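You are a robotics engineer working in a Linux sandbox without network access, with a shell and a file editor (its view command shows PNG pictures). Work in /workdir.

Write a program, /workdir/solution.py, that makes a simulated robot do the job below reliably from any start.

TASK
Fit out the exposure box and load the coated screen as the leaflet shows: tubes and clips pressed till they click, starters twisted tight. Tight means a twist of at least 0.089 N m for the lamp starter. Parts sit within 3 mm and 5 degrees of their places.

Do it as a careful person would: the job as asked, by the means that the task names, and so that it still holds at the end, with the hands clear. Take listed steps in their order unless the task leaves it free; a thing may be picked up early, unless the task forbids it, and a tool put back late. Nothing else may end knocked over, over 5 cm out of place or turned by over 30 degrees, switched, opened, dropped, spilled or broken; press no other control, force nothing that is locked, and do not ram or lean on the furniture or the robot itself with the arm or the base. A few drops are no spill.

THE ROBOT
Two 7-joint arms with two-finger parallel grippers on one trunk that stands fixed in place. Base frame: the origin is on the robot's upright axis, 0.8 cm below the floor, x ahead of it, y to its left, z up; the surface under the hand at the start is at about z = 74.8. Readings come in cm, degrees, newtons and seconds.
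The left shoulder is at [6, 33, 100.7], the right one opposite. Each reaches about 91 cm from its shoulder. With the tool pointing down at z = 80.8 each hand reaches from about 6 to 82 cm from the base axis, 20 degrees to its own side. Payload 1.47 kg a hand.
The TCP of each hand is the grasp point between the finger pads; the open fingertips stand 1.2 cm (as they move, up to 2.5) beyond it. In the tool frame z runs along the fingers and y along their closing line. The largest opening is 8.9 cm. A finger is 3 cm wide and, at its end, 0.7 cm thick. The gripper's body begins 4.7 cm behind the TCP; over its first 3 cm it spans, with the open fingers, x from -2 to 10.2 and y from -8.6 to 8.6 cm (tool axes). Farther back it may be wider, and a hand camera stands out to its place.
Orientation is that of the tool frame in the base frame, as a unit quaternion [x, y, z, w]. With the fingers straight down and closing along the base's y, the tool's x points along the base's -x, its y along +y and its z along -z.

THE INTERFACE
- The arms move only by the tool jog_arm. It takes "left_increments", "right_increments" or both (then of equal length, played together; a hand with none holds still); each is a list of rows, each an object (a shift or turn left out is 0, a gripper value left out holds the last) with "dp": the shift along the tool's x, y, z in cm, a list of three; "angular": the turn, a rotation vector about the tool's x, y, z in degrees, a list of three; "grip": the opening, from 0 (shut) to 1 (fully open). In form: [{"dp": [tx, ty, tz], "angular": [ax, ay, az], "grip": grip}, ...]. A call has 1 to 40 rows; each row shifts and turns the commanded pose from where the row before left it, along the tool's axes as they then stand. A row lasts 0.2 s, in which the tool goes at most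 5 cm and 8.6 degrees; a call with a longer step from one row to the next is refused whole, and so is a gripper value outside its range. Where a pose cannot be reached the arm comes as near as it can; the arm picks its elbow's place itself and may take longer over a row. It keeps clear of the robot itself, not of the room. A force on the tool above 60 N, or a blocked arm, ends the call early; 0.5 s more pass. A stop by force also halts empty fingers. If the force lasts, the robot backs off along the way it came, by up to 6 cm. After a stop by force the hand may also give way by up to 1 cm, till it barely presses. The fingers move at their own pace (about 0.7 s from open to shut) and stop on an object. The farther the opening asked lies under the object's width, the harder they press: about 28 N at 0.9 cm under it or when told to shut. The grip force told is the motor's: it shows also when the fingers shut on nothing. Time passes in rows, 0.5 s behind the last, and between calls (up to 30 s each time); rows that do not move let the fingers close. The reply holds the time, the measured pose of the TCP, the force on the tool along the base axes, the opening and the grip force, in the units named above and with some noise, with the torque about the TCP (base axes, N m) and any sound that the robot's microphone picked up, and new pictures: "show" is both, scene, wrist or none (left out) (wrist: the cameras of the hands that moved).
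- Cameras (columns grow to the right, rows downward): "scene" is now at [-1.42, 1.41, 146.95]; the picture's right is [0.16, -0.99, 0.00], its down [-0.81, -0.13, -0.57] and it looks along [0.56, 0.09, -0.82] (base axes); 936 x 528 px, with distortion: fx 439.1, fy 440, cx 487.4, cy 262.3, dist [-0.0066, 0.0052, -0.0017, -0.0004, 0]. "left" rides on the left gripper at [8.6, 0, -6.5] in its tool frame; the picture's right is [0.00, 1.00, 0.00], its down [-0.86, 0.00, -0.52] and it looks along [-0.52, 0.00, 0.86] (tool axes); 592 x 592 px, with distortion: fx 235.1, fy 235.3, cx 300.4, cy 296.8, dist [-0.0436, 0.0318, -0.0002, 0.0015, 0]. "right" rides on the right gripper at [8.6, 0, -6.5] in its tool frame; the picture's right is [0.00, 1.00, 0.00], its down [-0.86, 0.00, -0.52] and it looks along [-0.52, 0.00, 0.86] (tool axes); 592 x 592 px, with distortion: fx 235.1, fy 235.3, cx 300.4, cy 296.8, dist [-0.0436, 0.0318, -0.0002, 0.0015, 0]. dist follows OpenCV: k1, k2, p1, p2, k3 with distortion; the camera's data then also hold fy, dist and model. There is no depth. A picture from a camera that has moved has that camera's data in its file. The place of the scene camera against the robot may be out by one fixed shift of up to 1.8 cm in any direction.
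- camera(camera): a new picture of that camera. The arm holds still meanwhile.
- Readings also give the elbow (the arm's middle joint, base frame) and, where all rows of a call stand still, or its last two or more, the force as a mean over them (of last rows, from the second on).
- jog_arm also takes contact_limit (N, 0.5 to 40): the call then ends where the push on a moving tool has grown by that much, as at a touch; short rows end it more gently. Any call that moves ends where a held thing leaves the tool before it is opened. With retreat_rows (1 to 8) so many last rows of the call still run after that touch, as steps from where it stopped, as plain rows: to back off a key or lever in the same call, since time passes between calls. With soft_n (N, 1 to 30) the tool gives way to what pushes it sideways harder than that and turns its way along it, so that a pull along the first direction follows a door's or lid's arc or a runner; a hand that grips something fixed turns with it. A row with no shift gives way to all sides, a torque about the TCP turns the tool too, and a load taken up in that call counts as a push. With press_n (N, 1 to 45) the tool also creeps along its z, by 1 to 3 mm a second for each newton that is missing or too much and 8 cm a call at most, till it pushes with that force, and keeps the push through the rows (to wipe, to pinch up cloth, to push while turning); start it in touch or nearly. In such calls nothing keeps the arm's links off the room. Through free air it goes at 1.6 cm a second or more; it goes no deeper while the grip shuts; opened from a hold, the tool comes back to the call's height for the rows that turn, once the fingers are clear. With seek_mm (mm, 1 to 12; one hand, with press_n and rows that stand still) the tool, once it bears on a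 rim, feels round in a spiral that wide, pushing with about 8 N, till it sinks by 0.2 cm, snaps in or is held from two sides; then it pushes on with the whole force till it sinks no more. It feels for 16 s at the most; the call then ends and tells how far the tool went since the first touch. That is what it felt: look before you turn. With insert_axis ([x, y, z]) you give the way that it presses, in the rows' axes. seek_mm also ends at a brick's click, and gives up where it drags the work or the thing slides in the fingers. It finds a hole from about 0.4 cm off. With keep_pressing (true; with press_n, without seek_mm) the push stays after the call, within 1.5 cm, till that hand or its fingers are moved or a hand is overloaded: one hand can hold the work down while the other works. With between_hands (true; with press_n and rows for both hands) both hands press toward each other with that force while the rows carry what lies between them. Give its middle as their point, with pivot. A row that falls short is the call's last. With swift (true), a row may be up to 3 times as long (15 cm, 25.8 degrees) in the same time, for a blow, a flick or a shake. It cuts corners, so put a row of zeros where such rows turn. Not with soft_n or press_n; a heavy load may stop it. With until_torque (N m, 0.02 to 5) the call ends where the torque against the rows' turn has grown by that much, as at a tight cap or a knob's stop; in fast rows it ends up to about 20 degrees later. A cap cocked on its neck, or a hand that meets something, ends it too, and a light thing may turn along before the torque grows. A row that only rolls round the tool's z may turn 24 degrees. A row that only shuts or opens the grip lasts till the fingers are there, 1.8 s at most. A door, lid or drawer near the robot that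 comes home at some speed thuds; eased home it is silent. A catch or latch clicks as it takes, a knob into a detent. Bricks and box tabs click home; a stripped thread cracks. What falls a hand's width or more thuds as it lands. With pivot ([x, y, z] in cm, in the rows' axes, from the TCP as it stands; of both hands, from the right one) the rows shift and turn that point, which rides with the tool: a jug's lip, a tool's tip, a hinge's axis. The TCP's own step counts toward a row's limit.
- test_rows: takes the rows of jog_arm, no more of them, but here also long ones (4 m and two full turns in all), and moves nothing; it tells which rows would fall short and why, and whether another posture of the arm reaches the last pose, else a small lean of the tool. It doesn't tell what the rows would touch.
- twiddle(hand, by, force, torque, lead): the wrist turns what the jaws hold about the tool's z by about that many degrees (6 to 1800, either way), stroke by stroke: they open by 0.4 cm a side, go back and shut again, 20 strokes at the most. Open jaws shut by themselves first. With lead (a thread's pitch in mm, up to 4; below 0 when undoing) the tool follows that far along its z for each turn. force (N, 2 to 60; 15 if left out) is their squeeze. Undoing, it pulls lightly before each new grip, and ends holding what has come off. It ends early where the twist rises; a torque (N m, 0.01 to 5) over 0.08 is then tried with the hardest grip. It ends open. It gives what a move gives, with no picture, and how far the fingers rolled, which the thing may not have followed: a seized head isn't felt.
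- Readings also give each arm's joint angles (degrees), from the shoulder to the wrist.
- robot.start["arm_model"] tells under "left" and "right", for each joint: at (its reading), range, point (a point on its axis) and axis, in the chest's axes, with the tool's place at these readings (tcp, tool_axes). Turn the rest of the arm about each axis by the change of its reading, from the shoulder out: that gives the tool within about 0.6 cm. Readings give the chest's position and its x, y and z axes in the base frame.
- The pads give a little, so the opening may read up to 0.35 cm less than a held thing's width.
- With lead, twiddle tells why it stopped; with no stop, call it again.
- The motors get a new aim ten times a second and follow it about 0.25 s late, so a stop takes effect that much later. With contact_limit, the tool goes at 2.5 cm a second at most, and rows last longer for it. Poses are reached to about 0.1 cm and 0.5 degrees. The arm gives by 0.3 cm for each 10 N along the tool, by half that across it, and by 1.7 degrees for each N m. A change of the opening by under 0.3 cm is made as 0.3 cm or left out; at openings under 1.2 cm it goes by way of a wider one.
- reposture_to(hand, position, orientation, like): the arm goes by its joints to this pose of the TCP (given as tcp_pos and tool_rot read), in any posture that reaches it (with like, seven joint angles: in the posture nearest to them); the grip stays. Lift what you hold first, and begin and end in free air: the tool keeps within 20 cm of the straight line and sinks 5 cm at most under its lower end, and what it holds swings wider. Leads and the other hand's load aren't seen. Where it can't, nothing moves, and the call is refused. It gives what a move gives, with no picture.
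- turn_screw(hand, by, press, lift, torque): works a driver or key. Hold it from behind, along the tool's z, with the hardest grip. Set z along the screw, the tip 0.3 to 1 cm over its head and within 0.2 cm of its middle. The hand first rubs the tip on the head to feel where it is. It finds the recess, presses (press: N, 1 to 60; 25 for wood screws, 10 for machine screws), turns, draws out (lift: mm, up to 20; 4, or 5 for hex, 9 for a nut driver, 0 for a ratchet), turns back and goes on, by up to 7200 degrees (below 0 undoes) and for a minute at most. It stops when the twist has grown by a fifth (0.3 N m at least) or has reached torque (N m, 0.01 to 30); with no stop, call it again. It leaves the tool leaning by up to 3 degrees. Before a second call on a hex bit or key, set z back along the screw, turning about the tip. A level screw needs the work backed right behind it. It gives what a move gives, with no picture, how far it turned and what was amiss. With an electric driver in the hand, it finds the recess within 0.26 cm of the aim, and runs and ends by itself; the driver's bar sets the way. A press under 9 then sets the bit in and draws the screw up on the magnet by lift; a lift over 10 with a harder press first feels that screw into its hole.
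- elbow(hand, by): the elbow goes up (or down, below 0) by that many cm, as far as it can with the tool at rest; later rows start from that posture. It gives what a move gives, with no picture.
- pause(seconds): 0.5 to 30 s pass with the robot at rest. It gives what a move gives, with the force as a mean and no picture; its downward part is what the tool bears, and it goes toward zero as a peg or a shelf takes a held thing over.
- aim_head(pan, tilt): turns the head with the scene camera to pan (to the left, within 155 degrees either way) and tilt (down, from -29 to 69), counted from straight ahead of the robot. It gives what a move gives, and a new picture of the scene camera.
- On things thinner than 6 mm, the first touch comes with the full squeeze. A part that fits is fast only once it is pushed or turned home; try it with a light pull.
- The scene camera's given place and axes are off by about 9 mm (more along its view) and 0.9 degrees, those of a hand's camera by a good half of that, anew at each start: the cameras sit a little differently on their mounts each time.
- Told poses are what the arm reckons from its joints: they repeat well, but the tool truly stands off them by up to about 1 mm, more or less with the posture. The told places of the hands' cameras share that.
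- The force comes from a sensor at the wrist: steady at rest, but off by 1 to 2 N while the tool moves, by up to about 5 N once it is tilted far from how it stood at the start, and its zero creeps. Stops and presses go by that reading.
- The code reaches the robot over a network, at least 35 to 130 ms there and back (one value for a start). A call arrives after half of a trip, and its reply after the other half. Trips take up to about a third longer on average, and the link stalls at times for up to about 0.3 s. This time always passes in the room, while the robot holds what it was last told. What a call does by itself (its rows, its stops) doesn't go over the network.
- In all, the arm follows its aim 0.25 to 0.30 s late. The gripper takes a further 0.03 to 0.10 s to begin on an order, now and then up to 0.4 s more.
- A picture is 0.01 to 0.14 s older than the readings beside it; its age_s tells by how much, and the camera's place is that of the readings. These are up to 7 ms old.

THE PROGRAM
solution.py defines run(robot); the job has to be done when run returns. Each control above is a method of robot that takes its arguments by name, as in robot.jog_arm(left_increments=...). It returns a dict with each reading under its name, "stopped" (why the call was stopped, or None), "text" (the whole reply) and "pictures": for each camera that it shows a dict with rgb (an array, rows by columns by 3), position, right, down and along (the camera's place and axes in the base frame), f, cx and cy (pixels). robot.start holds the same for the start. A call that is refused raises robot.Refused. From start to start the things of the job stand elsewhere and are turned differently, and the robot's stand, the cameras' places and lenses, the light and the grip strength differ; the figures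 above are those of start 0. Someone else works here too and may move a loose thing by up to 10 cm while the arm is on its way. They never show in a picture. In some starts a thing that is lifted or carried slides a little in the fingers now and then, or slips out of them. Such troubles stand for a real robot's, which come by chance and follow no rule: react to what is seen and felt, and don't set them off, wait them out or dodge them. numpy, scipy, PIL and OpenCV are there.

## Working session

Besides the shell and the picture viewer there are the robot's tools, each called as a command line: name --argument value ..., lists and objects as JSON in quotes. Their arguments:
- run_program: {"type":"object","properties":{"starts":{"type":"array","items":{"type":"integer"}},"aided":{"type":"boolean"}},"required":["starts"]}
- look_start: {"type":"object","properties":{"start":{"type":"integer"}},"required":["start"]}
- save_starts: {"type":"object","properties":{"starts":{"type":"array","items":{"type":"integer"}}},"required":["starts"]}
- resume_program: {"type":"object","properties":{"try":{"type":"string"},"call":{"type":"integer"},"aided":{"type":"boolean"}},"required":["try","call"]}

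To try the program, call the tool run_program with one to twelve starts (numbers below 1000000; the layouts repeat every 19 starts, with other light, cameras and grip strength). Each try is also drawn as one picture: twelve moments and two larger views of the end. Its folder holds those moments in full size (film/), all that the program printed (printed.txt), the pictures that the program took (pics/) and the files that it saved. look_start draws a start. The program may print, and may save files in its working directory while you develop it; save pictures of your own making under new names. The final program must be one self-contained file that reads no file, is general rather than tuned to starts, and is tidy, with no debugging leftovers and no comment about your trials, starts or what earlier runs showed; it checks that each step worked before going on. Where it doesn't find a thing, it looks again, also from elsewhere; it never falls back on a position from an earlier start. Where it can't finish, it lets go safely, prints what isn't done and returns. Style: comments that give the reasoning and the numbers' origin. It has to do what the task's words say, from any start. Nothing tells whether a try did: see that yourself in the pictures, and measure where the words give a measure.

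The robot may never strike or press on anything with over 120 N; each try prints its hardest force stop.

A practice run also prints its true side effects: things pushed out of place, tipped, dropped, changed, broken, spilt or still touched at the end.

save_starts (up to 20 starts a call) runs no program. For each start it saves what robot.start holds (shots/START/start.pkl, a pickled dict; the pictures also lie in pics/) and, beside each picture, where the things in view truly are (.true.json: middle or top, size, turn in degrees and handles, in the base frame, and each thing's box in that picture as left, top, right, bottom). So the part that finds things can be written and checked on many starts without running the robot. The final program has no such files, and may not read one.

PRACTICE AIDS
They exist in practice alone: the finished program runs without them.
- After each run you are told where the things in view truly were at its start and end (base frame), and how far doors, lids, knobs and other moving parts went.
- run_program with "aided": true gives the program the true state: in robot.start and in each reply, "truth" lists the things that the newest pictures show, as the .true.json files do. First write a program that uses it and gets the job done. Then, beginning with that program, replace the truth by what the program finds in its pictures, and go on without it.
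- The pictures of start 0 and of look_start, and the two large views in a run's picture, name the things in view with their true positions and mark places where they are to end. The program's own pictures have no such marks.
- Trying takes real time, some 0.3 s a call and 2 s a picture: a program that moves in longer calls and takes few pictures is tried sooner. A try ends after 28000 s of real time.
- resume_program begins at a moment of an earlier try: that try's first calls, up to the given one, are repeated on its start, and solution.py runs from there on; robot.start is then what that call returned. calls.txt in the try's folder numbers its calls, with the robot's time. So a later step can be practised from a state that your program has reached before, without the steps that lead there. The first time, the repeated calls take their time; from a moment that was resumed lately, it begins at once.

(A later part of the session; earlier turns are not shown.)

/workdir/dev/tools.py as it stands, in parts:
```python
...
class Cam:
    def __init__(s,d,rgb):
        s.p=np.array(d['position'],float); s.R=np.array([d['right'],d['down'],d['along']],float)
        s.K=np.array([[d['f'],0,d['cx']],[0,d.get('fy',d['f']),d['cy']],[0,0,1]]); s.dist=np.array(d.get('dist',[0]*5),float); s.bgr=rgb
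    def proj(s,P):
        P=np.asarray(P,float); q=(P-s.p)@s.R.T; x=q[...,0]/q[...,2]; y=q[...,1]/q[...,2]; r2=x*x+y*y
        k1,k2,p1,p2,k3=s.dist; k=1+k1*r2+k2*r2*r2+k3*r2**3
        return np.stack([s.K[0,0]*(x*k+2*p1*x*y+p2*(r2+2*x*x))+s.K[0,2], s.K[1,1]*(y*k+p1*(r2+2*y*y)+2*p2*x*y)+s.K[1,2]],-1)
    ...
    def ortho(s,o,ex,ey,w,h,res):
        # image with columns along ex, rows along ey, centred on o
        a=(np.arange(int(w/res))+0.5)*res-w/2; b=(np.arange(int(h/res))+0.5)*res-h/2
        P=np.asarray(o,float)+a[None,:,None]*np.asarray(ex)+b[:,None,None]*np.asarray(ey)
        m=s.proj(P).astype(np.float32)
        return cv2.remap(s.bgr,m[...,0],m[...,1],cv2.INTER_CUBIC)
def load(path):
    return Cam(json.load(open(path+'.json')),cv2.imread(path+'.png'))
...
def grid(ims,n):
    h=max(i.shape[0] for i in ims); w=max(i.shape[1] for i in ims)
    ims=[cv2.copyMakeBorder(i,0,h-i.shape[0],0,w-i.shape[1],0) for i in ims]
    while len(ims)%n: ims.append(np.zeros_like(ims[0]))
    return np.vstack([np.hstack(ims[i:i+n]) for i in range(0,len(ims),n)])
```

View /workdir/tmp/a.png

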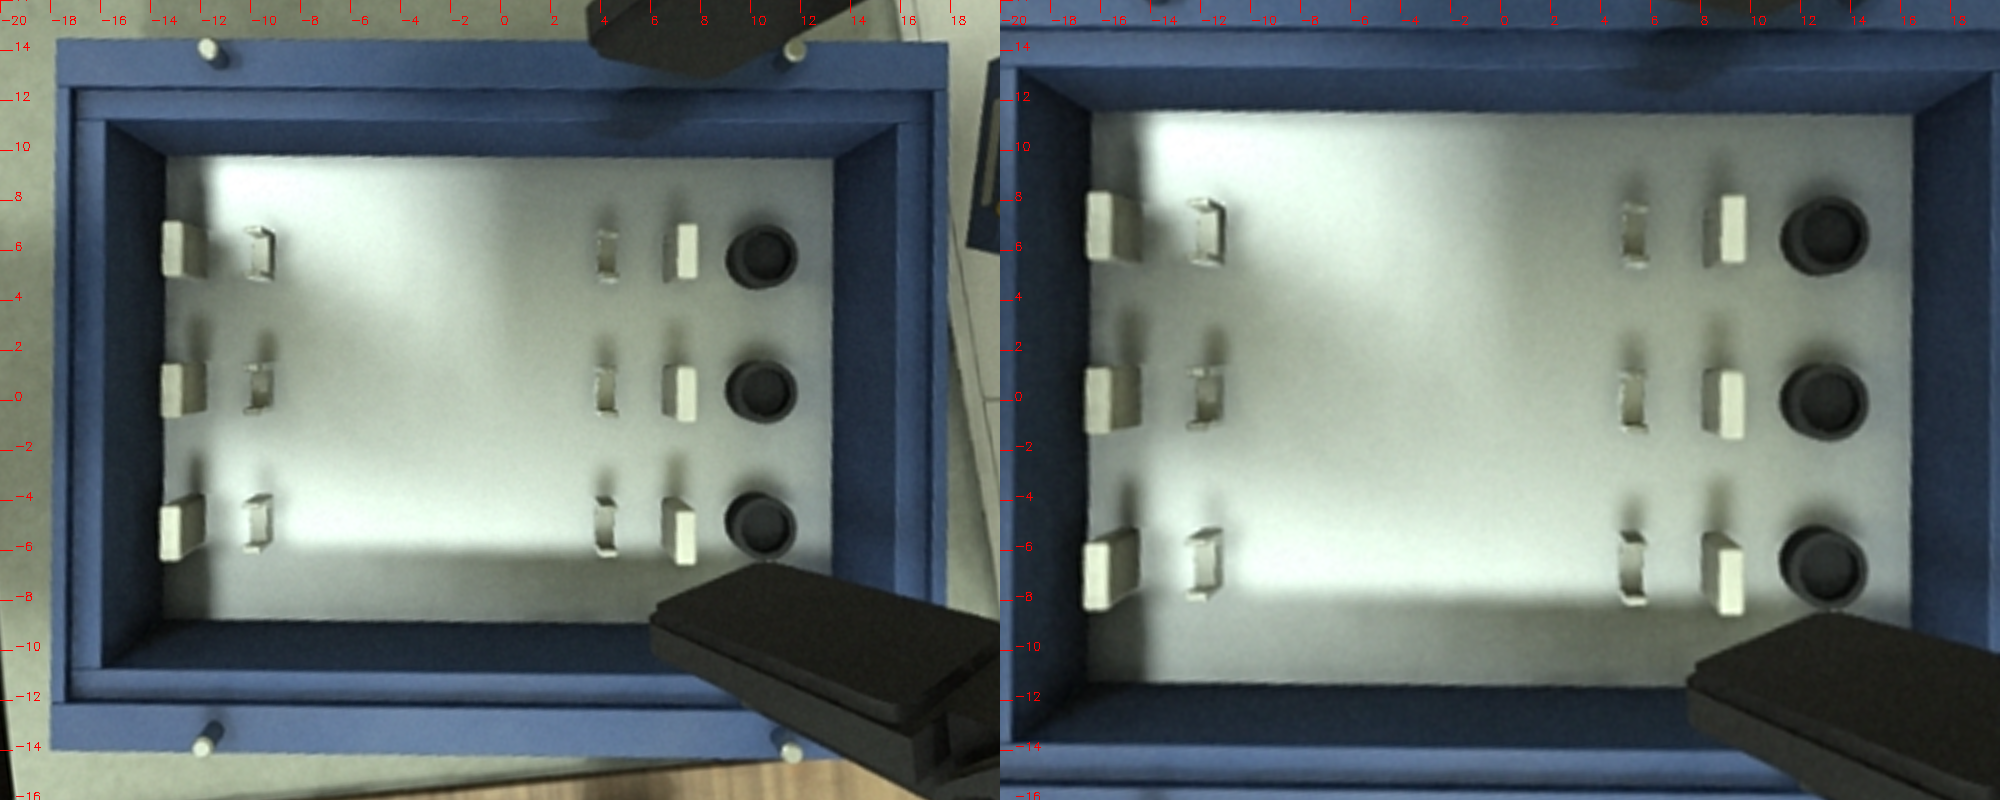

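```bash
cd /workdir; cat > dev/p1_geom.py <<'EOF'
import itertools

import cv2
import numpy as np
from scipy.spatial.transform import Rotation

UP = np.array([0.0, 0.0, 1.0])


# ---------------------------------------------------------------- geometry

def vec(*values):
    return np.array(values, float)


def norm(v):
    return float(np.linalg.norm(v))


def unit(v):
    v = np.asarray(v, float)
    return v / np.maximum(np.linalg.norm(v, axis=-1, keepdims=True), 1e-12)


def wrap(degrees, period=360.0):
    return (degrees + period / 2) % period - period / 2


def heading(v):
    return float(np.degrees(np.arctan2(v[1], v[0])))


def turn(rotvec):
    """Rotation matrix of a rotation vector in degrees."""
    return cv2.Rodrigues(np.radians(np.asarray(rotvec, float)))[0]


def turn_of(R):
    return Rotation.from_matrix(R).as_rotvec(degrees=True)


def angle_between(a, b):
    return float(np.degrees(np.arccos(np.clip(np.dot(unit(a), unit(b)), -1, 1))))


def swing(a, b):
    """The least rotation that takes direction a to direction b."""
    return turn(unit(np.cross(a, b)) * angle_between(a, b))


class Pose:
    """A rigid frame; pose @ pose chains frames, pose(points) maps points out of it."""

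    def __init__(self, p=(0, 0, 0), R=None):
        self.p = np.array(p, float)
        self.R = np.eye(3) if R is None else np.array(R, float)

    def __matmul__(self, other):
        return Pose(self(other.p), self.R @ other.R)

    def __call__(self, points):
        return np.asarray(points, float) @ self.R.T + self.p

    def inv(self):
        return Pose(-self.R.T @ self.p, self.R.T)

    def local(self, points):
        return (np.asarray(points, float) - self.p) @ self.R

    def moved(self, shift):
        return Pose(self.p + shift, self.R)

    def nudged(self, step):
        """Shifted by step[:3] and turned about its own origin by step[3:], in outer axes."""
        return Pose(self.p + step[:3], turn(step[3:]) @ self.R)

    def step_to(self, other):
        return np.r_[other.p - self.p, turn_of(other.R @ self.R.T)]

    @property
    def yaw(self):
        return heading(self.R[:, 0])

    @property
    def axis(self):
        return self.R[:, 2]


def flat(p, yaw=0.0):
    return Pose(p, turn([0, 0, yaw]))


class Block:
    """A cuboid along the axes of its thing."""

    def __init__(self, paint, x, y, z):
        span = np.sort(np.array([x, y, z], float), axis=1)
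        self.paint, self.middle, self.half = paint, span.mean(1), (span[:, 1] - span[:, 0]) / 2

    def hit(self, origin, rays):
        inverse = 1 / np.where(np.abs(rays) < 1e-9, 1e-9, rays)
        mid, reach = (self.middle - origin) * inverse, self.half * np.abs(inverse)
        near, far = (mid - reach).max(1), (mid + reach).min(1)
        return np.where((near < far) & (near > 0), near, np.inf)

    def distance(self, points):
        q = np.abs(points - self.middle) - self.half
        return np.linalg.norm(np.maximum(q, 0), axis=-1) + np.minimum(q.max(-1), 0)

    def edges(self, eye, spacing):
        """Points and directions along the edges that have a face toward the eye."""
        points, tangents, side = [np.zeros((0, 3))], [np.zeros((0, 3))], eye - self.middle
        for a, b, c in ((0, 1, 2), (1, 2, 0), (2, 0, 1)):
            length = self.half[a] - 0.15  # corners are rounded, so stay off them
            if length < 0.1:
                continue
            n = min(int(2 * length / spacing) + 1, 40)
            for sb, sc in itertools.product((-1, 1), repeat=2):
                if sb * side[b] > self.half[b] or sc * side[c] > self.half[c]:
                    p = np.empty((n, 3))
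                    p[:, a] = (2 * np.arange(n) + 1 - n) / n * length
                    p[:, b], p[:, c] = sb * self.half[b], sc * self.half[c]
                    points.append(p + self.middle)
                    tangents.append(np.tile(np.eye(3)[a], (n, 1)))
        return np.vstack(points), np.vstack(tangents)


class Drum:
    """A cylinder along the z of its thing; with a bore, a ring."""

    def __init__(self, paint, radius, z, at=(0, 0), bore=0.0):
        self.paint, self.radius, self.bore = paint, radius, bore
        self.middle, self.half = vec(*at, (z[0] + z[1]) / 2), vec(radius, radius, abs(z[1] - z[0]) / 2)

    def hit(self, origin, rays):
        o = origin - self.middle
        a = np.maximum((rays[:, :2] ** 2).sum(1), 1e-12)
        mid = -(rays[:, :2] @ o[:2]) / a
        miss = o[:2] @ o[:2] - a * mid ** 2
        inverse = 1 / np.where(np.abs(rays[:, 2]) < 1e-9, 1e-9, rays[:, 2])
        chord = np.sqrt(np.maximum(self.radius ** 2 - miss, 0) / a)
        near = np.maximum(mid - chord, -o[2] * inverse - self.half[2] * np.abs(inverse))
        far = np.minimum(mid + chord, -o[2] * inverse + self.half[2] * np.abs(inverse))
        if self.bore:
            chord = np.sqrt(np.maximum(self.bore ** 2 - miss, 0) / a)
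            near = np.where(np.abs(near - mid) < chord, mid + chord, near)
        return np.where((near < far) & (near > 0), near, np.inf)

    def distance(self, points):
        p = points - self.middle
        radial = np.hypot(p[..., 0], p[..., 1])
        side = np.maximum(radial - self.radius, self.bore - radial) if self.bore else radial - self.radius
        cap = np.abs(p[..., 2]) - self.half[2]
        return np.hypot(np.maximum(side, 0), np.maximum(cap, 0)) + np.minimum(np.maximum(side, cap), 0)

    def edges(self, eye, spacing):
        """Points and directions along the rims and the two lines where the side turns away."""
        n = int(np.clip(2 * np.pi * self.radius / spacing, 16, 48))
        angles = np.arange(n) * 2 * np.pi / n
        radial = np.c_[np.cos(angles), np.sin(angles), np.zeros(n)]
        points, tangents = [], []
        for radius, end in itertools.product({self.radius, self.bore} - {0.0}, (-1, 1)):
            points.append(radial * radius + end * self.half[2] * UP)
            tangents.append(np.cross(UP, radial))
        side = (eye - self.middle)[:2]
        if norm(side) > self.radius:
            n = min(int(2 * self.half[2] / spacing) + 1, 40)
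            heights = (2 * np.arange(n) + 1 - n) / n * self.half[2]
            for sign in (-1, 1):
                a = np.arctan2(side[1], side[0]) + sign * np.arccos(self.radius / norm(side))
                points.append(self.radius * vec(np.cos(a), np.sin(a), 0) + heights[:, None] * UP)
                tangents.append(np.tile(UP, (n, 1)))
        return np.vstack(points) + self.middle, np.vstack(tangents)


class Thing:
    """Solids that move together."""

    def __init__(self, kind, solids, pose):
        self.kind, self.solids, self.pose = kind, solids, pose
        low = np.min([s.middle - s.half for s in solids], 0)
        high = np.max([s.middle + s.half for s in solids], 0)
        self.hull = Block(None, *zip(low, high))

    def at(self, pose):
        return Thing(self.kind, self.solids, pose)

    def distance(self, points, beyond=3.0):
        """Signed distance of points; farther than `beyond`, that to the bounding block."""
        local = self.pose.local(points)
        result = self.hull.distance(local)
        near = result < beyond
        if near.any():
            result[near] = np.min([s.distance(local[near]) for s in self.solids], 0)
        return result


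def cast(things, origin, rays):
    """For each ray: the distance to the first solid, its paint and the index of its thing."""
    depth, paint, owner = np.full(len(rays), np.inf), np.zeros(len(rays), int), np.full(len(rays), -1)
    for k, thing in enumerate(things):
        o, d = thing.pose.local(origin), rays @ thing.pose.R
        inside = thing.hull.distance(o) <= 0
        some = np.arange(len(rays)) if inside else np.flatnonzero(thing.hull.hit(o, d) < depth)
        if len(some):
            for solid in thing.solids:
                if solid.paint != CLEAR:
                    t = solid.hit(o, d[some])
                    first = t < depth[some]
                    depth[some[first]], paint[some[first]], owner[some[first]] = t[first], solid.paint, k
    return depth, paint, owner
EOF
cat > /tmp/col.py <<'EOF'
import sys,glob; sys.path.insert(0,'dev')
from tools import *
from scipy.spatial.transform import Rotation as Rot
np.set_printoptions(linewidth=200,precision=2,suppress=True)
# colour stats in the scene pictures
def feat(c): 
    c=np.asarray(c,float)+4; return np.log(c.mean(-1)),np.log(c[...,2]/c[...,1]),np.log(c[...,0]/c[...,1])
res={}
for s in range(19):
  for cam in ('right','left','scene'):
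    c=load(f'shots/{s}/pics/000_{cam}'); T=json.load(open(f'shots/{s}/pics/000_{cam}.true.json'))['things']
    im=cv2.GaussianBlur(c.bgr,(0,0),0.8)
    tz=[x for x in json.load(open(f'shots/{s}/pics/000_scene.true.json'))['things'] if x['name']=='exposure box'][0]['foot_top_z'][0]
    o=c.ortho([55,-10 if cam=='right' else 20,tz],[0,-1,0],[-1,0,0],100,60,0.5).reshape(-1,3); L,u,v=feat(o)
    ok=(np.abs(u)<0.2)&(np.abs(v)<0.3)&(L>4.2); g=[np.median(a[ok]) for a in (L,u,v)]
    res.setdefault('grey',[]).append(g)
    for x in T:
        R=Rot.from_euler('z',x['yaw'],degrees=True).as_matrix()
        for nm,off in {'exposure box':[('blue',[0,13,2.5]),('blue',[0,-13,2.5]),('floor',[-3,0,-3.1])],'acrylic pane':[('strip',[0,0,-1.2]),('pane',[0,6,-1.2])],'coated screen':[('mesh',[0,0,-1]),('frame',[0,6.3,1.1]),('frame',[0,-6.3,1.1])],'pressure pad':[('pad',[0,3.2,0.4]),('pad',[0,-3.2,0.4])],'steel weight':[('weight',[0,0,-1])],'lamp tube':[('tube',[0,0,0])],'lamp starter':[('starter',[0,0,0])],'pane clip':[('clip',[0,0,0])]}[x['name']]:
            uv=c.proj(np.array(x['centre'])+R@off).round().astype(int)
            if 0<=uv[0]<im.shape[1] and 0<=uv[1]<im.shape[0] and cam!='scene' and uv[1]<340: res.setdefault(nm,[]).append(np.array(feat(im[uv[1],uv[0]]))-g)
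for k,v in res.items():
    v=np.array(v); print('%-8s'%k,len(v),*[n+str(np.percentile(v[:,i],[5,20,50,80,95])) for i,n in enumerate('Luv')])
EOF
python3 /tmp/col.py
```

```text
grey     57 L[4.53 4.6  4.72 4.9  5.  ] u[-0.08 -0.06  0.01  0.04  0.07] v[-0.19 -0.16 -0.11 -0.06 -0.03]
blue     32 L[-1.02 -0.73 -0.42 -0.28 -0.18] u[-0.32 -0.27 -0.22 -0.19 -0.16] v[0.35 0.37 0.42 0.45 0.48]
floor    26 L[-0.31 -0.18  0.08  0.22  0.31] u[-0.02 -0.01 -0.    0.01  0.02] v[-0.03 -0.02  0.01  0.03  0.06]
pad      3 L[-0.37 -0.36 -0.35 -0.16 -0.06] u[0.22 0.22 0.24 0.29 0.32] v[-0.58 -0.5  -0.34 -0.29 -0.26]
weight   58 L[-0.97 -0.76 -0.5  -0.26  0.02] u[-0.03 -0.02  0.    0.02  0.05] v[0.01 0.05 0.08 0.11 0.13]
tube     114 L[-0.36 -0.02  0.18  0.43  0.57] u[0.06 0.08 0.1  0.13 0.18] v[-0.03  0.25  0.32  0.36  0.41]
starter  112 L[-0.25 -0.02  0.21  0.46  0.64] u[-0.01  0.01  0.03  0.05  0.08] v[-0.05 -0.02  0.01  0.04  0.06]
clip     126 L[-0.53 -0.36 -0.11  0.08  0.25] u[0.08 0.14 0.19 0.25 0.29] v[-2.97 -2.11 -1.44 -0.99 -0.68]
frame    6 L[0.07 0.08 0.14 0.25 0.29] u[0.13 0.15 0.16 0.17 0.19] v[-0.48 -0.42 -0.33 -0.27 -0.27]
pane     8 L[-0.21 -0.15 -0.1  -0.01  0.07] u[0.04 0.05 0.06 0.08 0.09] v[-0.24 -0.19 -0.17 -0.09 -0.07]
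strip    5 L[-1.19 -1.18 -1.1  -1.07 -1.06] u[-0.01 -0.    0.02  0.03  0.05] v[-0.17 -0.16 -0.11 -0.08 -0.06]
mesh     3 L[-0.21 -0.2  -0.18 -0.12 -0.1 ] u[-1.02 -0.93 -0.74 -0.7  -0.69] v[-0.04 -0.04 -0.04 -0.04 -0.03]
```

```bash
cd /workdir; cat > dev/p3_vision.py <<'EOF'


# ---------------------------------------------------------------- seeing

class View:
    """One picture, with the camera's place and maps of how much each pixel looks like each paint."""

    def __init__(self, picture, mount=None, hand=None):
        self.rgb = picture["rgb"].astype(np.float32)
        axes = np.array([picture["right"], picture["down"], picture["along"]], float).T
        self.told = Pose(picture["position"], Rotation.from_matrix(axes).as_matrix())
        self.focal = vec(picture["f"], picture.get("fy", picture["f"]))
        self.centre = vec(picture["cx"], picture["cy"])
        self.dist = np.array(picture.get("dist", np.zeros(5)), float)
        self.size = vec(self.rgb.shape[1], self.rgb.shape[0])
        self.mount = mount or Mount()
        self.hand = hand or []  # the gripper's own parts, which hide what is behind them
        self.soft = cv2.GaussianBlur(self.rgb, (0, 0), 0.7)
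        # Logarithms of colour ratios do not change with the light's strength. The bench is
        # grey, so its median takes out the colour cast. The 4 keeps noise in the dark small.
        r, g, b = np.moveaxis(np.log(self.soft + 4), 2, 0)
        light, red, blue = np.log(self.soft.mean(2) + 4), r - g, b - g
        grey = (light > 4.1) & (light < 5.4) & (np.abs(red) < 0.16) & (np.abs(blue + 0.1) < 0.18)
        for _ in range(2):
            if grey.sum() > 500:
                light, red, blue = (m - np.median(m[grey]) for m in (light, red, blue))
                grey &= (np.abs(red) < 0.06) & (np.abs(blue) < 0.08)
        self.light, self.red, self.blue = light, red, blue

    def likeness(self, paint):
        """A map that rises by about 1 from the usual surroundings into this paint."""
        light, red, blue = self.light, self.red, self.blue
        if paint == YELLOW:
            return np.clip((-blue - 0.3) / 0.6, 0, 1.5)
        if paint == GREEN:
            return np.clip(-red / 0.7, -0.3, 1)
        if paint == BLUE:
            return np.clip((blue - red) / 0.5, 0, 1)
        if paint == LILAC:
            return np.clip((blue + 0.5 * red) / 0.3, -0.5, 1.2)
        if paint == BLACK:
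            return -light / 0.8
        if paint == STEEL:
            return (np.minimum(blue - red, 0.1) - 0.6 * light) / 0.5
        if paint == WHITE:
            return (1.5 * np.minimum(blue - red, 0.0) + light) / 0.5
        return np.clip((red - blue) / 0.4, 0, 2)

    @property
    def pose(self):
        return self.told @ self.mount.error

    def project(self, points, pose=None):
        q = (pose or self.pose).local(points)
        depth = np.maximum(q[..., 2], 0.1)
        x, y = np.clip(q[..., 0] / depth, -2, 2), np.clip(q[..., 1] / depth, -2, 2)
        k1, k2, p1, p2, k3 = self.dist
        r2 = x * x + y * y
        k = 1 + r2 * (k1 + r2 * (k2 + r2 * k3))
        return np.stack([x * k + 2 * p1 * x * y + p2 * (r2 + 2 * x * x),
                         y * k + 2 * p2 * x * y + p1 * (r2 + 2 * y * y)], -1) * self.focal + self.centre

    def rays(self, pixels):
        spot = ((np.asarray(pixels, float) - self.centre) / self.focal).reshape(-1, 1, 2)
        spot = cv2.undistortPointsIter(spot, np.eye(3), self.dist, None, None, (3, 20, 1e-7)).reshape(-1, 2)
        return unit(np.c_[spot, np.ones(len(spot))]) @ self.pose.R.T

    def on_level(self, pixels, z):
        """Where the pixels' rays meet the level plane at height z."""
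        rays, eye = self.rays(pixels), self.pose.p
        return eye + rays * ((z - eye[2]) / np.minimum(rays[:, 2], -0.02))[:, None]

    def shows(self, pixels, border=4):
        return ((pixels > border) & (pixels < self.size - 1 - border)).all(-1)


class Mount:
    """How a camera truly sits against its told place, in the camera's own axes."""

    def __init__(self):
        self.error = Pose()


def sample(image, pixels):
    """Values of an image at an (n, m, 2) array of pixel places."""
    return cv2.remap(image, pixels.astype(np.float32), None, cv2.INTER_LINEAR, borderMode=cv2.BORDER_REPLICATE)


def outline(thing, view, others):
    """Points on the thing's edges where the view should show a change of paint.

    Returns the points in the thing's frame, for each the direction in the picture that leads
    out of the more telling of the two paints, and that paint."""
    eye = view.pose.p
    pixel = norm(thing.pose.p - eye) / view.focal[0]
    local, tangent = (np.vstack(a) for a in zip(*(
        s.edges(thing.pose.local(eye), 4 * pixel) for s in thing.solids if s.paint > PLAIN)))
    points = thing.pose(local)
    inside = view.shows(view.project(points))
    local, points, tangent = local[inside], points[inside], tangent[inside] @ thing.pose.R.T
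    depth = np.linalg.norm(points - eye, axis=1)
    rays = unit(points - eye)
    across = unit(np.cross(rays, tangent)) / view.focal[0]
    scene = [thing] + list(others) + view.hand
    n = len(rays)
    far, paint, _ = cast(scene, eye, np.vstack([rays, rays - 1.3 * across, rays + 1.3 * across]))
    one, other = paint[n:2 * n], paint[2 * n:]
    keep = (far[:n] > depth - 0.06) & (one != other) & (one >= 0) & (other >= 0) & (np.maximum(one, other) > PLAIN)
    here = view.project(points[keep])
    along = unit(view.project(points[keep] + 0.02 * tangent[keep]) - here)
    normal = np.c_[-along[:, 1], along[:, 0]]
    outward = (view.project(points[keep] + 2 * across[keep]) - here) * np.sign(one - other)[keep, None]
    normal *= np.sign((normal * outward).sum(1))[:, None]
    return local[keep], normal, np.maximum(one, other)[keep]


def find_edges(view, pixels, normal, paint, reach):
    """Along each normal: how far off the edge lies (pixels), and how clear it is (0 to 1).

    The paint's likeness picks the edge. The step in plain colour then fixes it to a fraction
    of a pixel, since ratios lean toward the darker side."""
    steps = np.arange(-reach - 3, reach + 3.01, 0.5)
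    line = pixels[:, None] + steps[:, None] * normal[:, None]
    along = np.c_[-normal[:, 1], normal[:, 0]][:, None]
    profile = np.zeros(line.shape[:2], np.float32)
    for p in np.unique(paint):
        image = view.likeness(p)
        profile[paint == p] = sum(sample(image, (line + k * along)[paint == p]) for k in (-1, 0, 1)) / 3
    fall = profile[:, 3:-9] - profile[:, 9:-3]
    best = np.argmax(np.minimum(fall, 0.8 + 0.1 * fall) * np.exp(-0.5 * (steps[6:-6] / reach) ** 2), 1)
    rows = np.arange(len(best))
    clear = np.clip((fall[rows, best] - 0.08) / 0.25, 0, 1)
    colour = sum(sample(view.soft, line + k * along) for k in (-0.8, 0, 0.8))
    near = colour[rows[:, None], best[:, None] + np.arange(13)]
    step = unit(near[:, 10] - near[:, 2])
    slope = ((near[:, 2:] - near[:, :-2]) * step[:, None]).sum(2)
    top = 2 + np.argmax(slope[:, 2:-2], 1)
    a, b, c = (slope[rows, top + k] for k in (-2, 0, 2))
    fine = np.clip((a - c) / np.minimum(2 * (a - 2 * b + c), -1e-6), -0.5, 0.5)
    return steps[best + 1 + top] + fine, clear


def fit(thing, views, others, sigma, reaches=(6, 3, 2, 2), axes=np.eye(3), mount=None):
    """Move the thing till its outline lies on the pictures' edges.

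    sigma tells how far it may be off: shifts (cm) and turns (degrees) along `axes`. With
    `mount`, that camera's error is solved for as well. Returns the thing at its new pose and
    the share of its outline that was found there."""
    basis = np.kron(np.eye(2), axes) * np.asarray(sigma, float)
    start, first_error = thing.pose, mount.error if mount else None
    x = np.zeros(12 if mount else 6)
    share = 0.0

    def poses(x):
        return start.nudged(basis @ x[:6]), first_error.nudged(MOUNT_SIGMA * x[6:]) if mount else None

    def misses(x):
        pose, error = poses(x)
        return np.concatenate([
            ((v.project(pose(local), v.told @ error if v.mount is mount else None) - edge) * normal).sum(1)
            for v, local, normal, edge, _ in found])

    for reach in reaches:
        found = []
        for view in views:
            local, normal, paint = outline(thing, view, others)
            if len(local):
                pixels = view.project(thing.pose(local))
                off, clear = find_edges(view, pixels, normal, paint, reach)
                found.append((view, local, normal, pixels + off[:, None] * normal, clear))
        if sum(len(f[1]) for f in found) < 8:
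            return thing, 0.0
        clear = np.concatenate([f[4] for f in found])
        miss = misses(x)
        slopes = np.array([misses(x + 1e-3 * e) - miss for e in np.eye(len(x))]).T / 1e-3
        step = np.zeros(len(x))
        for scale in (0.7, 0.5, 0.35, 0.25, 0.25):  # false edges lose their weight bit by bit
            weight = clear / (1 + ((miss + slopes @ step) / (scale * reach)) ** 2) ** 2
            step = -np.linalg.solve(slopes.T @ (slopes * weight[:, None]) + np.eye(len(x)),
                                    slopes.T @ (weight * miss) + x)
        x += step
        share = float(np.mean(clear * (np.abs(miss + slopes @ step) < 1.0)))
        thing = thing.at(poses(x)[0])
        if mount:
            mount.error = poses(x)[1]
    return thing, share
EOF
cat > dev/p2_models.py <<'EOF'


# ---------------------------------------------------------------- the parts

# Paints, the more telling ones last. HIDES only covers things; CLEAR is seen through.
CLEAR, HIDES, UNKNOWN, PLAIN, WOOD, WHITE, STEEL, BLACK, LILAC, BLUE, GREEN, YELLOW = range(-2, 10)
MOUNT_SIGMA = vec(0.4, 0.4, 0.4, 0.6, 0.6, 0.6)


def both(half):
    return -half, half


def gripper(width):
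    """The gripper's parts in the tool frame."""
    tip = tip_length(width)
    solids = [Block(HIDES, both(2.2), both(5.2), (-16, -5.9)), Block(HIDES, both(3.8), both(4.2), (-26, -7.6))]
    for side in (-1, 1):
        for thick, y, z in ((1.5, (0, 0.8), (-1.8, 0)), (1.6, (0, 1.2), (-4.0, -1.8)), (1.6, (0.2, 2.6), (-5.6, -3.6)),
                            (1.6, (-0.5, 4.15), (-9.5, -5.0))):
            solids.append(Block(HIDES, both(thick), side * (width / 2 + vec(*y)), tip + vec(*z)))
    return solids


def tip_length(width):
    """How far the fingertips stand beyond the TCP: they swing on links of 5.5 cm."""
    return float(np.sqrt(5.5 ** 2 - (width / 2 - 0.9) ** 2) - 3.0)
EOF
cat > dev/lib.py <<'EOF'
import os,glob,json,pickle
_d=os.path.dirname(os.path.abspath(__file__))
def source(upto=99): return ''.join(open(f).read() for f in sorted(glob.glob(_d+'/p[0-9]*_*.py')) if int(os.path.basename(f)[1])<=upto)
exec(compile(source(),'all_src','exec'))
from tools import grid
np.set_printoptions(linewidth=200,precision=2,suppress=True)
_TC=Pose([8.6,0,-6.5],np.array([[0,1,0],[-0.8557,0,-0.5175],[-0.5175,0,0.8557]]).T)
def loadview(path,mount=None,width=8.88):
    d=json.load(open(path+'.json')); d['rgb']=cv2.imread(path+'.png')[...,::-1]
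    v=View(d,mount)
    if 'scene' not in path:
        v.tool=v.told@_TC.inv(); v.hand=[Thing('hand',gripper(width),v.tool)]
    return v
def draw(view,things,others=(),k=2,crop=None,flip=True):
    im=cv2.resize(view.rgb[...,::-1].astype(np.uint8),None,fx=k,fy=k,interpolation=cv2.INTER_CUBIC)
    for t in things:
        l,n,p=outline(t,view,[o for o in list(others)+list(things) if o is not t])
        for q in view.project(t.pose(l)): cv2.circle(im,(int(round((q[0]+0.5)*k-0.5)),int(round((q[1]+0.5)*k-0.5))),1,(0,0,255),-1)
    if crop:
        c=view.project(things[0].pose(things[0].hull.middle))*k; im=cv2.getRectSubPix(im,(crop,crop),(float(c[0]),float(c[1])))
    return np.ascontiguousarray(im[::-1,::-1]) if flip else im
def shapefit(make,par,free,pose,views,mount=None,psig=(1,1,1,1e-3,1e-3,3),reaches=(6,4,3,2,2,2),others=(),calfit=True):
    """dev: fit shape parameters too (make(par)->solids); edge points ride with their solid's scaled coordinates"""
    from scipy.optimize import least_squares
    par=dict(par)
    for reach in reaches:
        sol=make(par); th=Thing('x',sol,pose); F=[]
        for v in views:
            l,n,p=outline(th,v,others)
            if not len(l): continue
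            px=v.project(pose(l)); off,cl=find_edges(v,px,n,p,reach)
            D=np.array([np.abs(s.distance(l))+(0 if s.paint>PLAIN else 9)+_edgedist(s,l) for s in sol]); own=D.argmin(0)
            F.append((v,l,n,px+off[:,None]*n,cl,own))
        e0=mount.error if mount else None
        def un(x):
            q=dict(par); q.update({k:par[k]+x[12+i] for i,k in enumerate(free)})
            return q,pose.nudged(x[:6]*psig),(e0.nudged(x[6:12]*calfit) if mount else None)
        def res(x):
            q,ps,e=un(x); s2=make(q); out=[]
            for v,l,n,ed,cl,own in F:
                l2=l.copy()
                for j in np.unique(own):
                    a,b=sol[j],s2[j]; m=own==j; rel=(l[m]-a.middle); sc=np.tile(b.half/a.half,(m.sum(),1))
                    if getattr(a,'bore',0):
                        inner=np.hypot(rel[:,0],rel[:,1])<(a.bore+a.radius)/2; sc[inner,:2]=b.bore/a.bore
                    l2[m]=b.middle+rel*sc
                out.append(((v.project(ps(l2),v.told@e if e is not None and v.mount is mount else None)-ed)*n).sum(1)*cl)
            return np.concatenate(out+[x*0.3])
        r=least_squares(res,np.zeros(12+len(free)),loss='cauchy',f_scale=0.2*reach,max_nfev=15)
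        par,pose,e=un(r.x)
        if mount: mount.error=e
    print('n',len(r.fun),'med|res| %.2f'%np.median(np.abs(r.fun)),'pose',pose.p,'yaw %.2f'%pose.yaw,pose.axis, *(('cal',mount.error.p,turn_of(mount.error.R)) if mount else ()))
    print({k:round(float(par[k]),2) for k in free})
    return par,pose
def _edgedist(s,l):
    if isinstance(s,Block):
        q=np.sort(np.abs(np.abs(l-s.middle)-s.half),1); return q[:,1]
    return 0
EOF
cat > /tmp/m.py <<'EOF'
import sys; sys.path.insert(0,'dev')
from lib import *
m=Mount()
V=[loadview(f'runs/003_start0/pics/{i:03d}_left',m) for i in (30,32,35,37,39,42,44,46,49)]
P=dict(L=17.5,W=14,H=6.6,il=16.0,iw=11.1,fl=0.9,led=6.2,sx=12.4,sy=6.3,sr=1.55,sh=1.1,hx1=8.3,hx2=-14.3,ht=0.4,hw=1.2,hh=2.5,stx=11,sty=13.1,sr2=0.4,sth=7.8,rl=17,rw=12.2)
def make(q):
    s=[Block(PLAIN,both(q['il']),both(q['iw']),(0,q['fl']))]
    for k in (-1,1):
        s+=[Block(BLUE,both(q['L']),(k*q['rw'],k*q['W']),(0,q['H'])),Block(BLUE,(k*q['rl'],k*q['L']),both(q['rw']),(0,q['H']))]
        s+=[Block(BLUE,both(q['rl']),(k*q['iw'],k*q['rw']),(q['fl'],q['led'])),Block(BLUE,(k*q['il'],k*q['rl']),both(q['iw']),(q['fl'],q['led']))]
        for j in (-1,1): s.append(Drum(WHITE,q['sr2'],(q['H'],q['sth']),(j*q['stx'],k*q['sty'])))
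    for k in (-1,0,1):
        s.append(Drum(BLACK,q['sr'],(q['fl'],q['fl']+q['sh']),(q['sx'],k*q['sy'])))
        for x in (q['hx1'],q['hx2']): s.append(Block(HIDES,(x-q['ht'],x+q['ht']),(k*q['sy']-q['hw'],k*q['sy']+q['hw']),(q['fl'],q['fl']+q['hh'])))
    return s
par,pose=shapefit(make,P,['H','il','iw','fl','led','sx','sy','sr','sh','stx','sty','sr2','sth','L','W'],flat([46.5,22,74.8],-6),V,m,reaches=(8,6,4,3,2,2,2),psig=(1,1,1,1,1,1))
th=Thing('b',make(par),pose)
cv2.imwrite('tmp/a.png',grid([draw(V[i],[th],k=1.6) for i in (0,1,5,7)],2))
pickle.dump((m.error.p,m.error.R,pose.p,pose.R),open('tmp/cal3.pkl','wb'))
EOF
time python3 /tmp/m.py
```

```text
n 1500 med|res| 0.16 pose [46.54 22.2  80.41] yaw -6.05 [-0. -0.  1.] cal [-0.13  0.1   0.26] [ 0.12  0.52 -0.32]
{'H': 1.16, 'il': 15.9, 'iw': 8.48, 'fl': -1.49, 'led': 1.49, 'sx': 12.24, 'sy': 6.22, 'sr': 1.44, 'sh': 0.8, 'stx': 10.99, 'sty': 13.11, 'sr2': 0.36, 'sth': 2.26, 'L': 17.5, 'W': 14.03}
real	0m6.098s
user	0m9.774s
sys	0m0.245s
```

View /workdir/tmp/a.png

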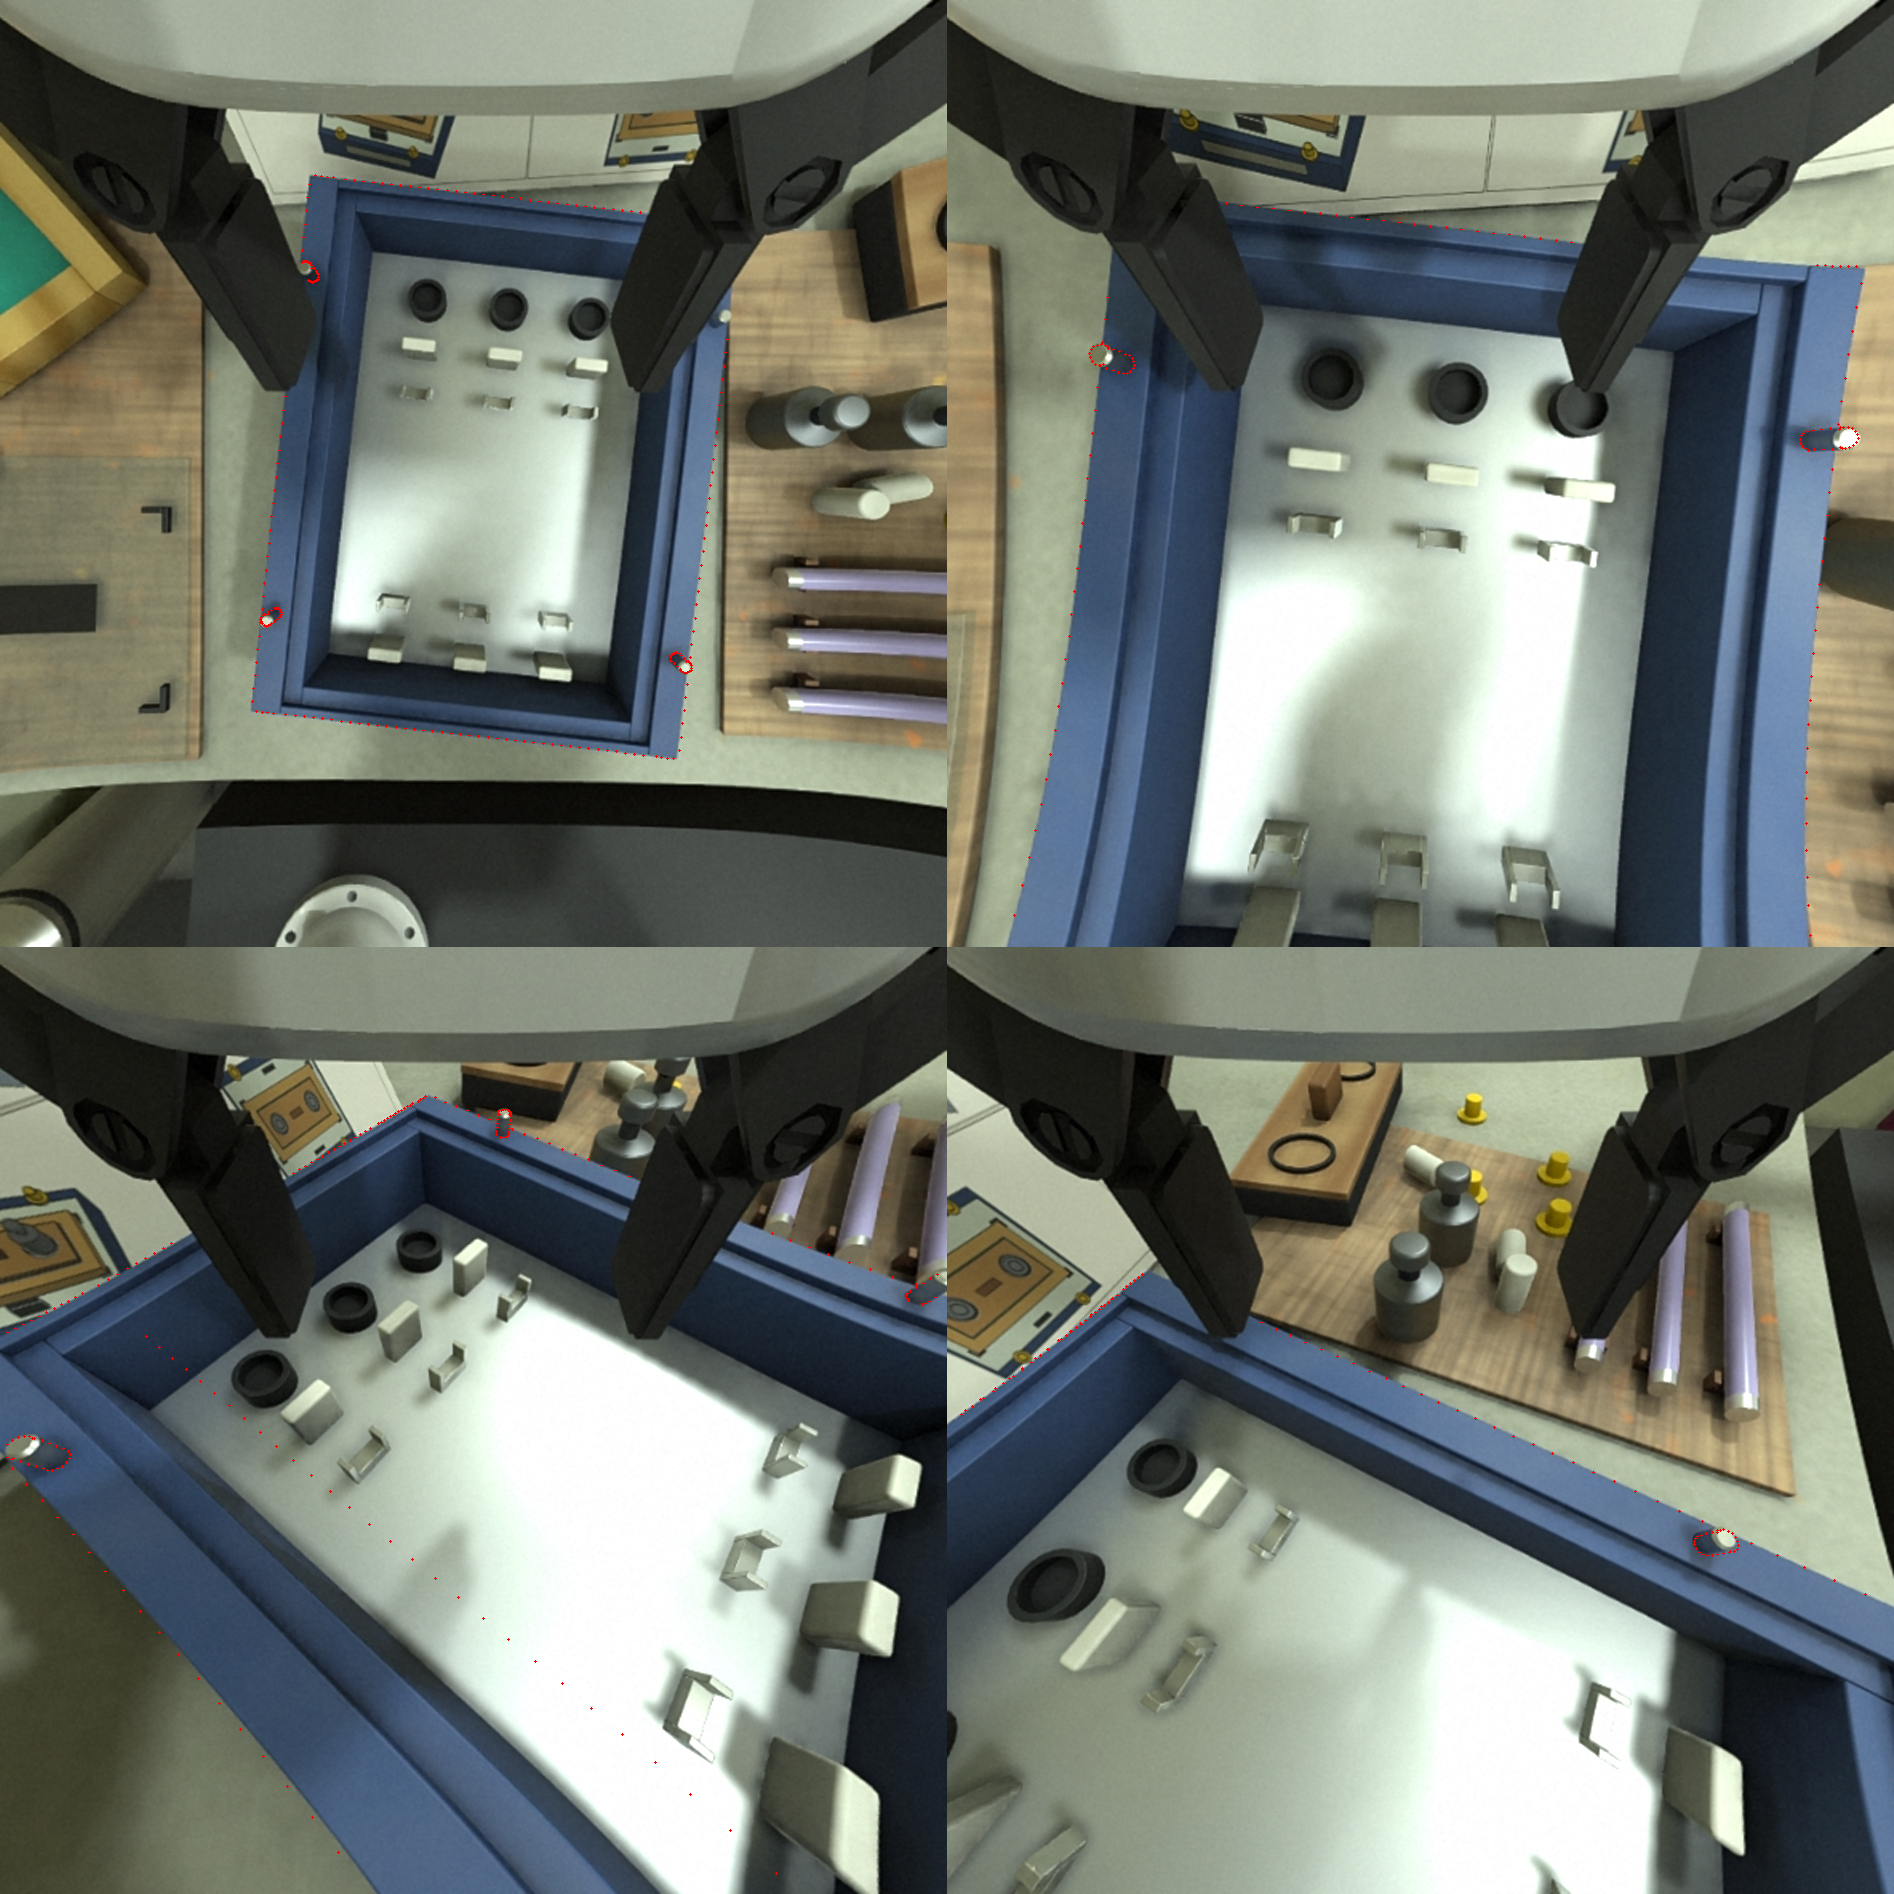

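```bash
cd /workdir; sed -i 's/psig=(1,1,1,1,1,1))/psig=(1,1,1e-4,1,1,1))/; s/H=6.6,il=16.0,iw=11.1,fl=0.9,led=6.2,sx=12.4,sy=6.3/H=6.7,il=16.0,iw=11.1,fl=1.3,led=6.2,sx=12.3,sy=6.2/; s/\[46.5,22,74.8\]/[46.54,22.2,74.8]/; s/k=1.6) for i in (0,1,5,7)/k=1.5) for i in (1,5)/' /tmp/m.py; time python3 /tmp/m.py
```

```text
n 2928 med|res| 0.22 pose [46.55 22.2  74.8 ] yaw -6.07 [-0. -0.  1.] cal [-0.14  0.11  0.19] [ 0.16  0.53 -0.3 ]
{'H': 6.82, 'il': 15.82, 'iw': 11.03, 'fl': 1.68, 'led': 6.4, 'sx': 12.22, 'sy': 6.22, 'sr': 1.45, 'sh': 1.07, 'stx': 11.0, 'sty': 13.1, 'sr2': 0.34, 'sth': 7.95, 'L': 17.5, 'W': 14.04}
real	0m7.006s
user	0m11.262s
sys	0m0.258s
```

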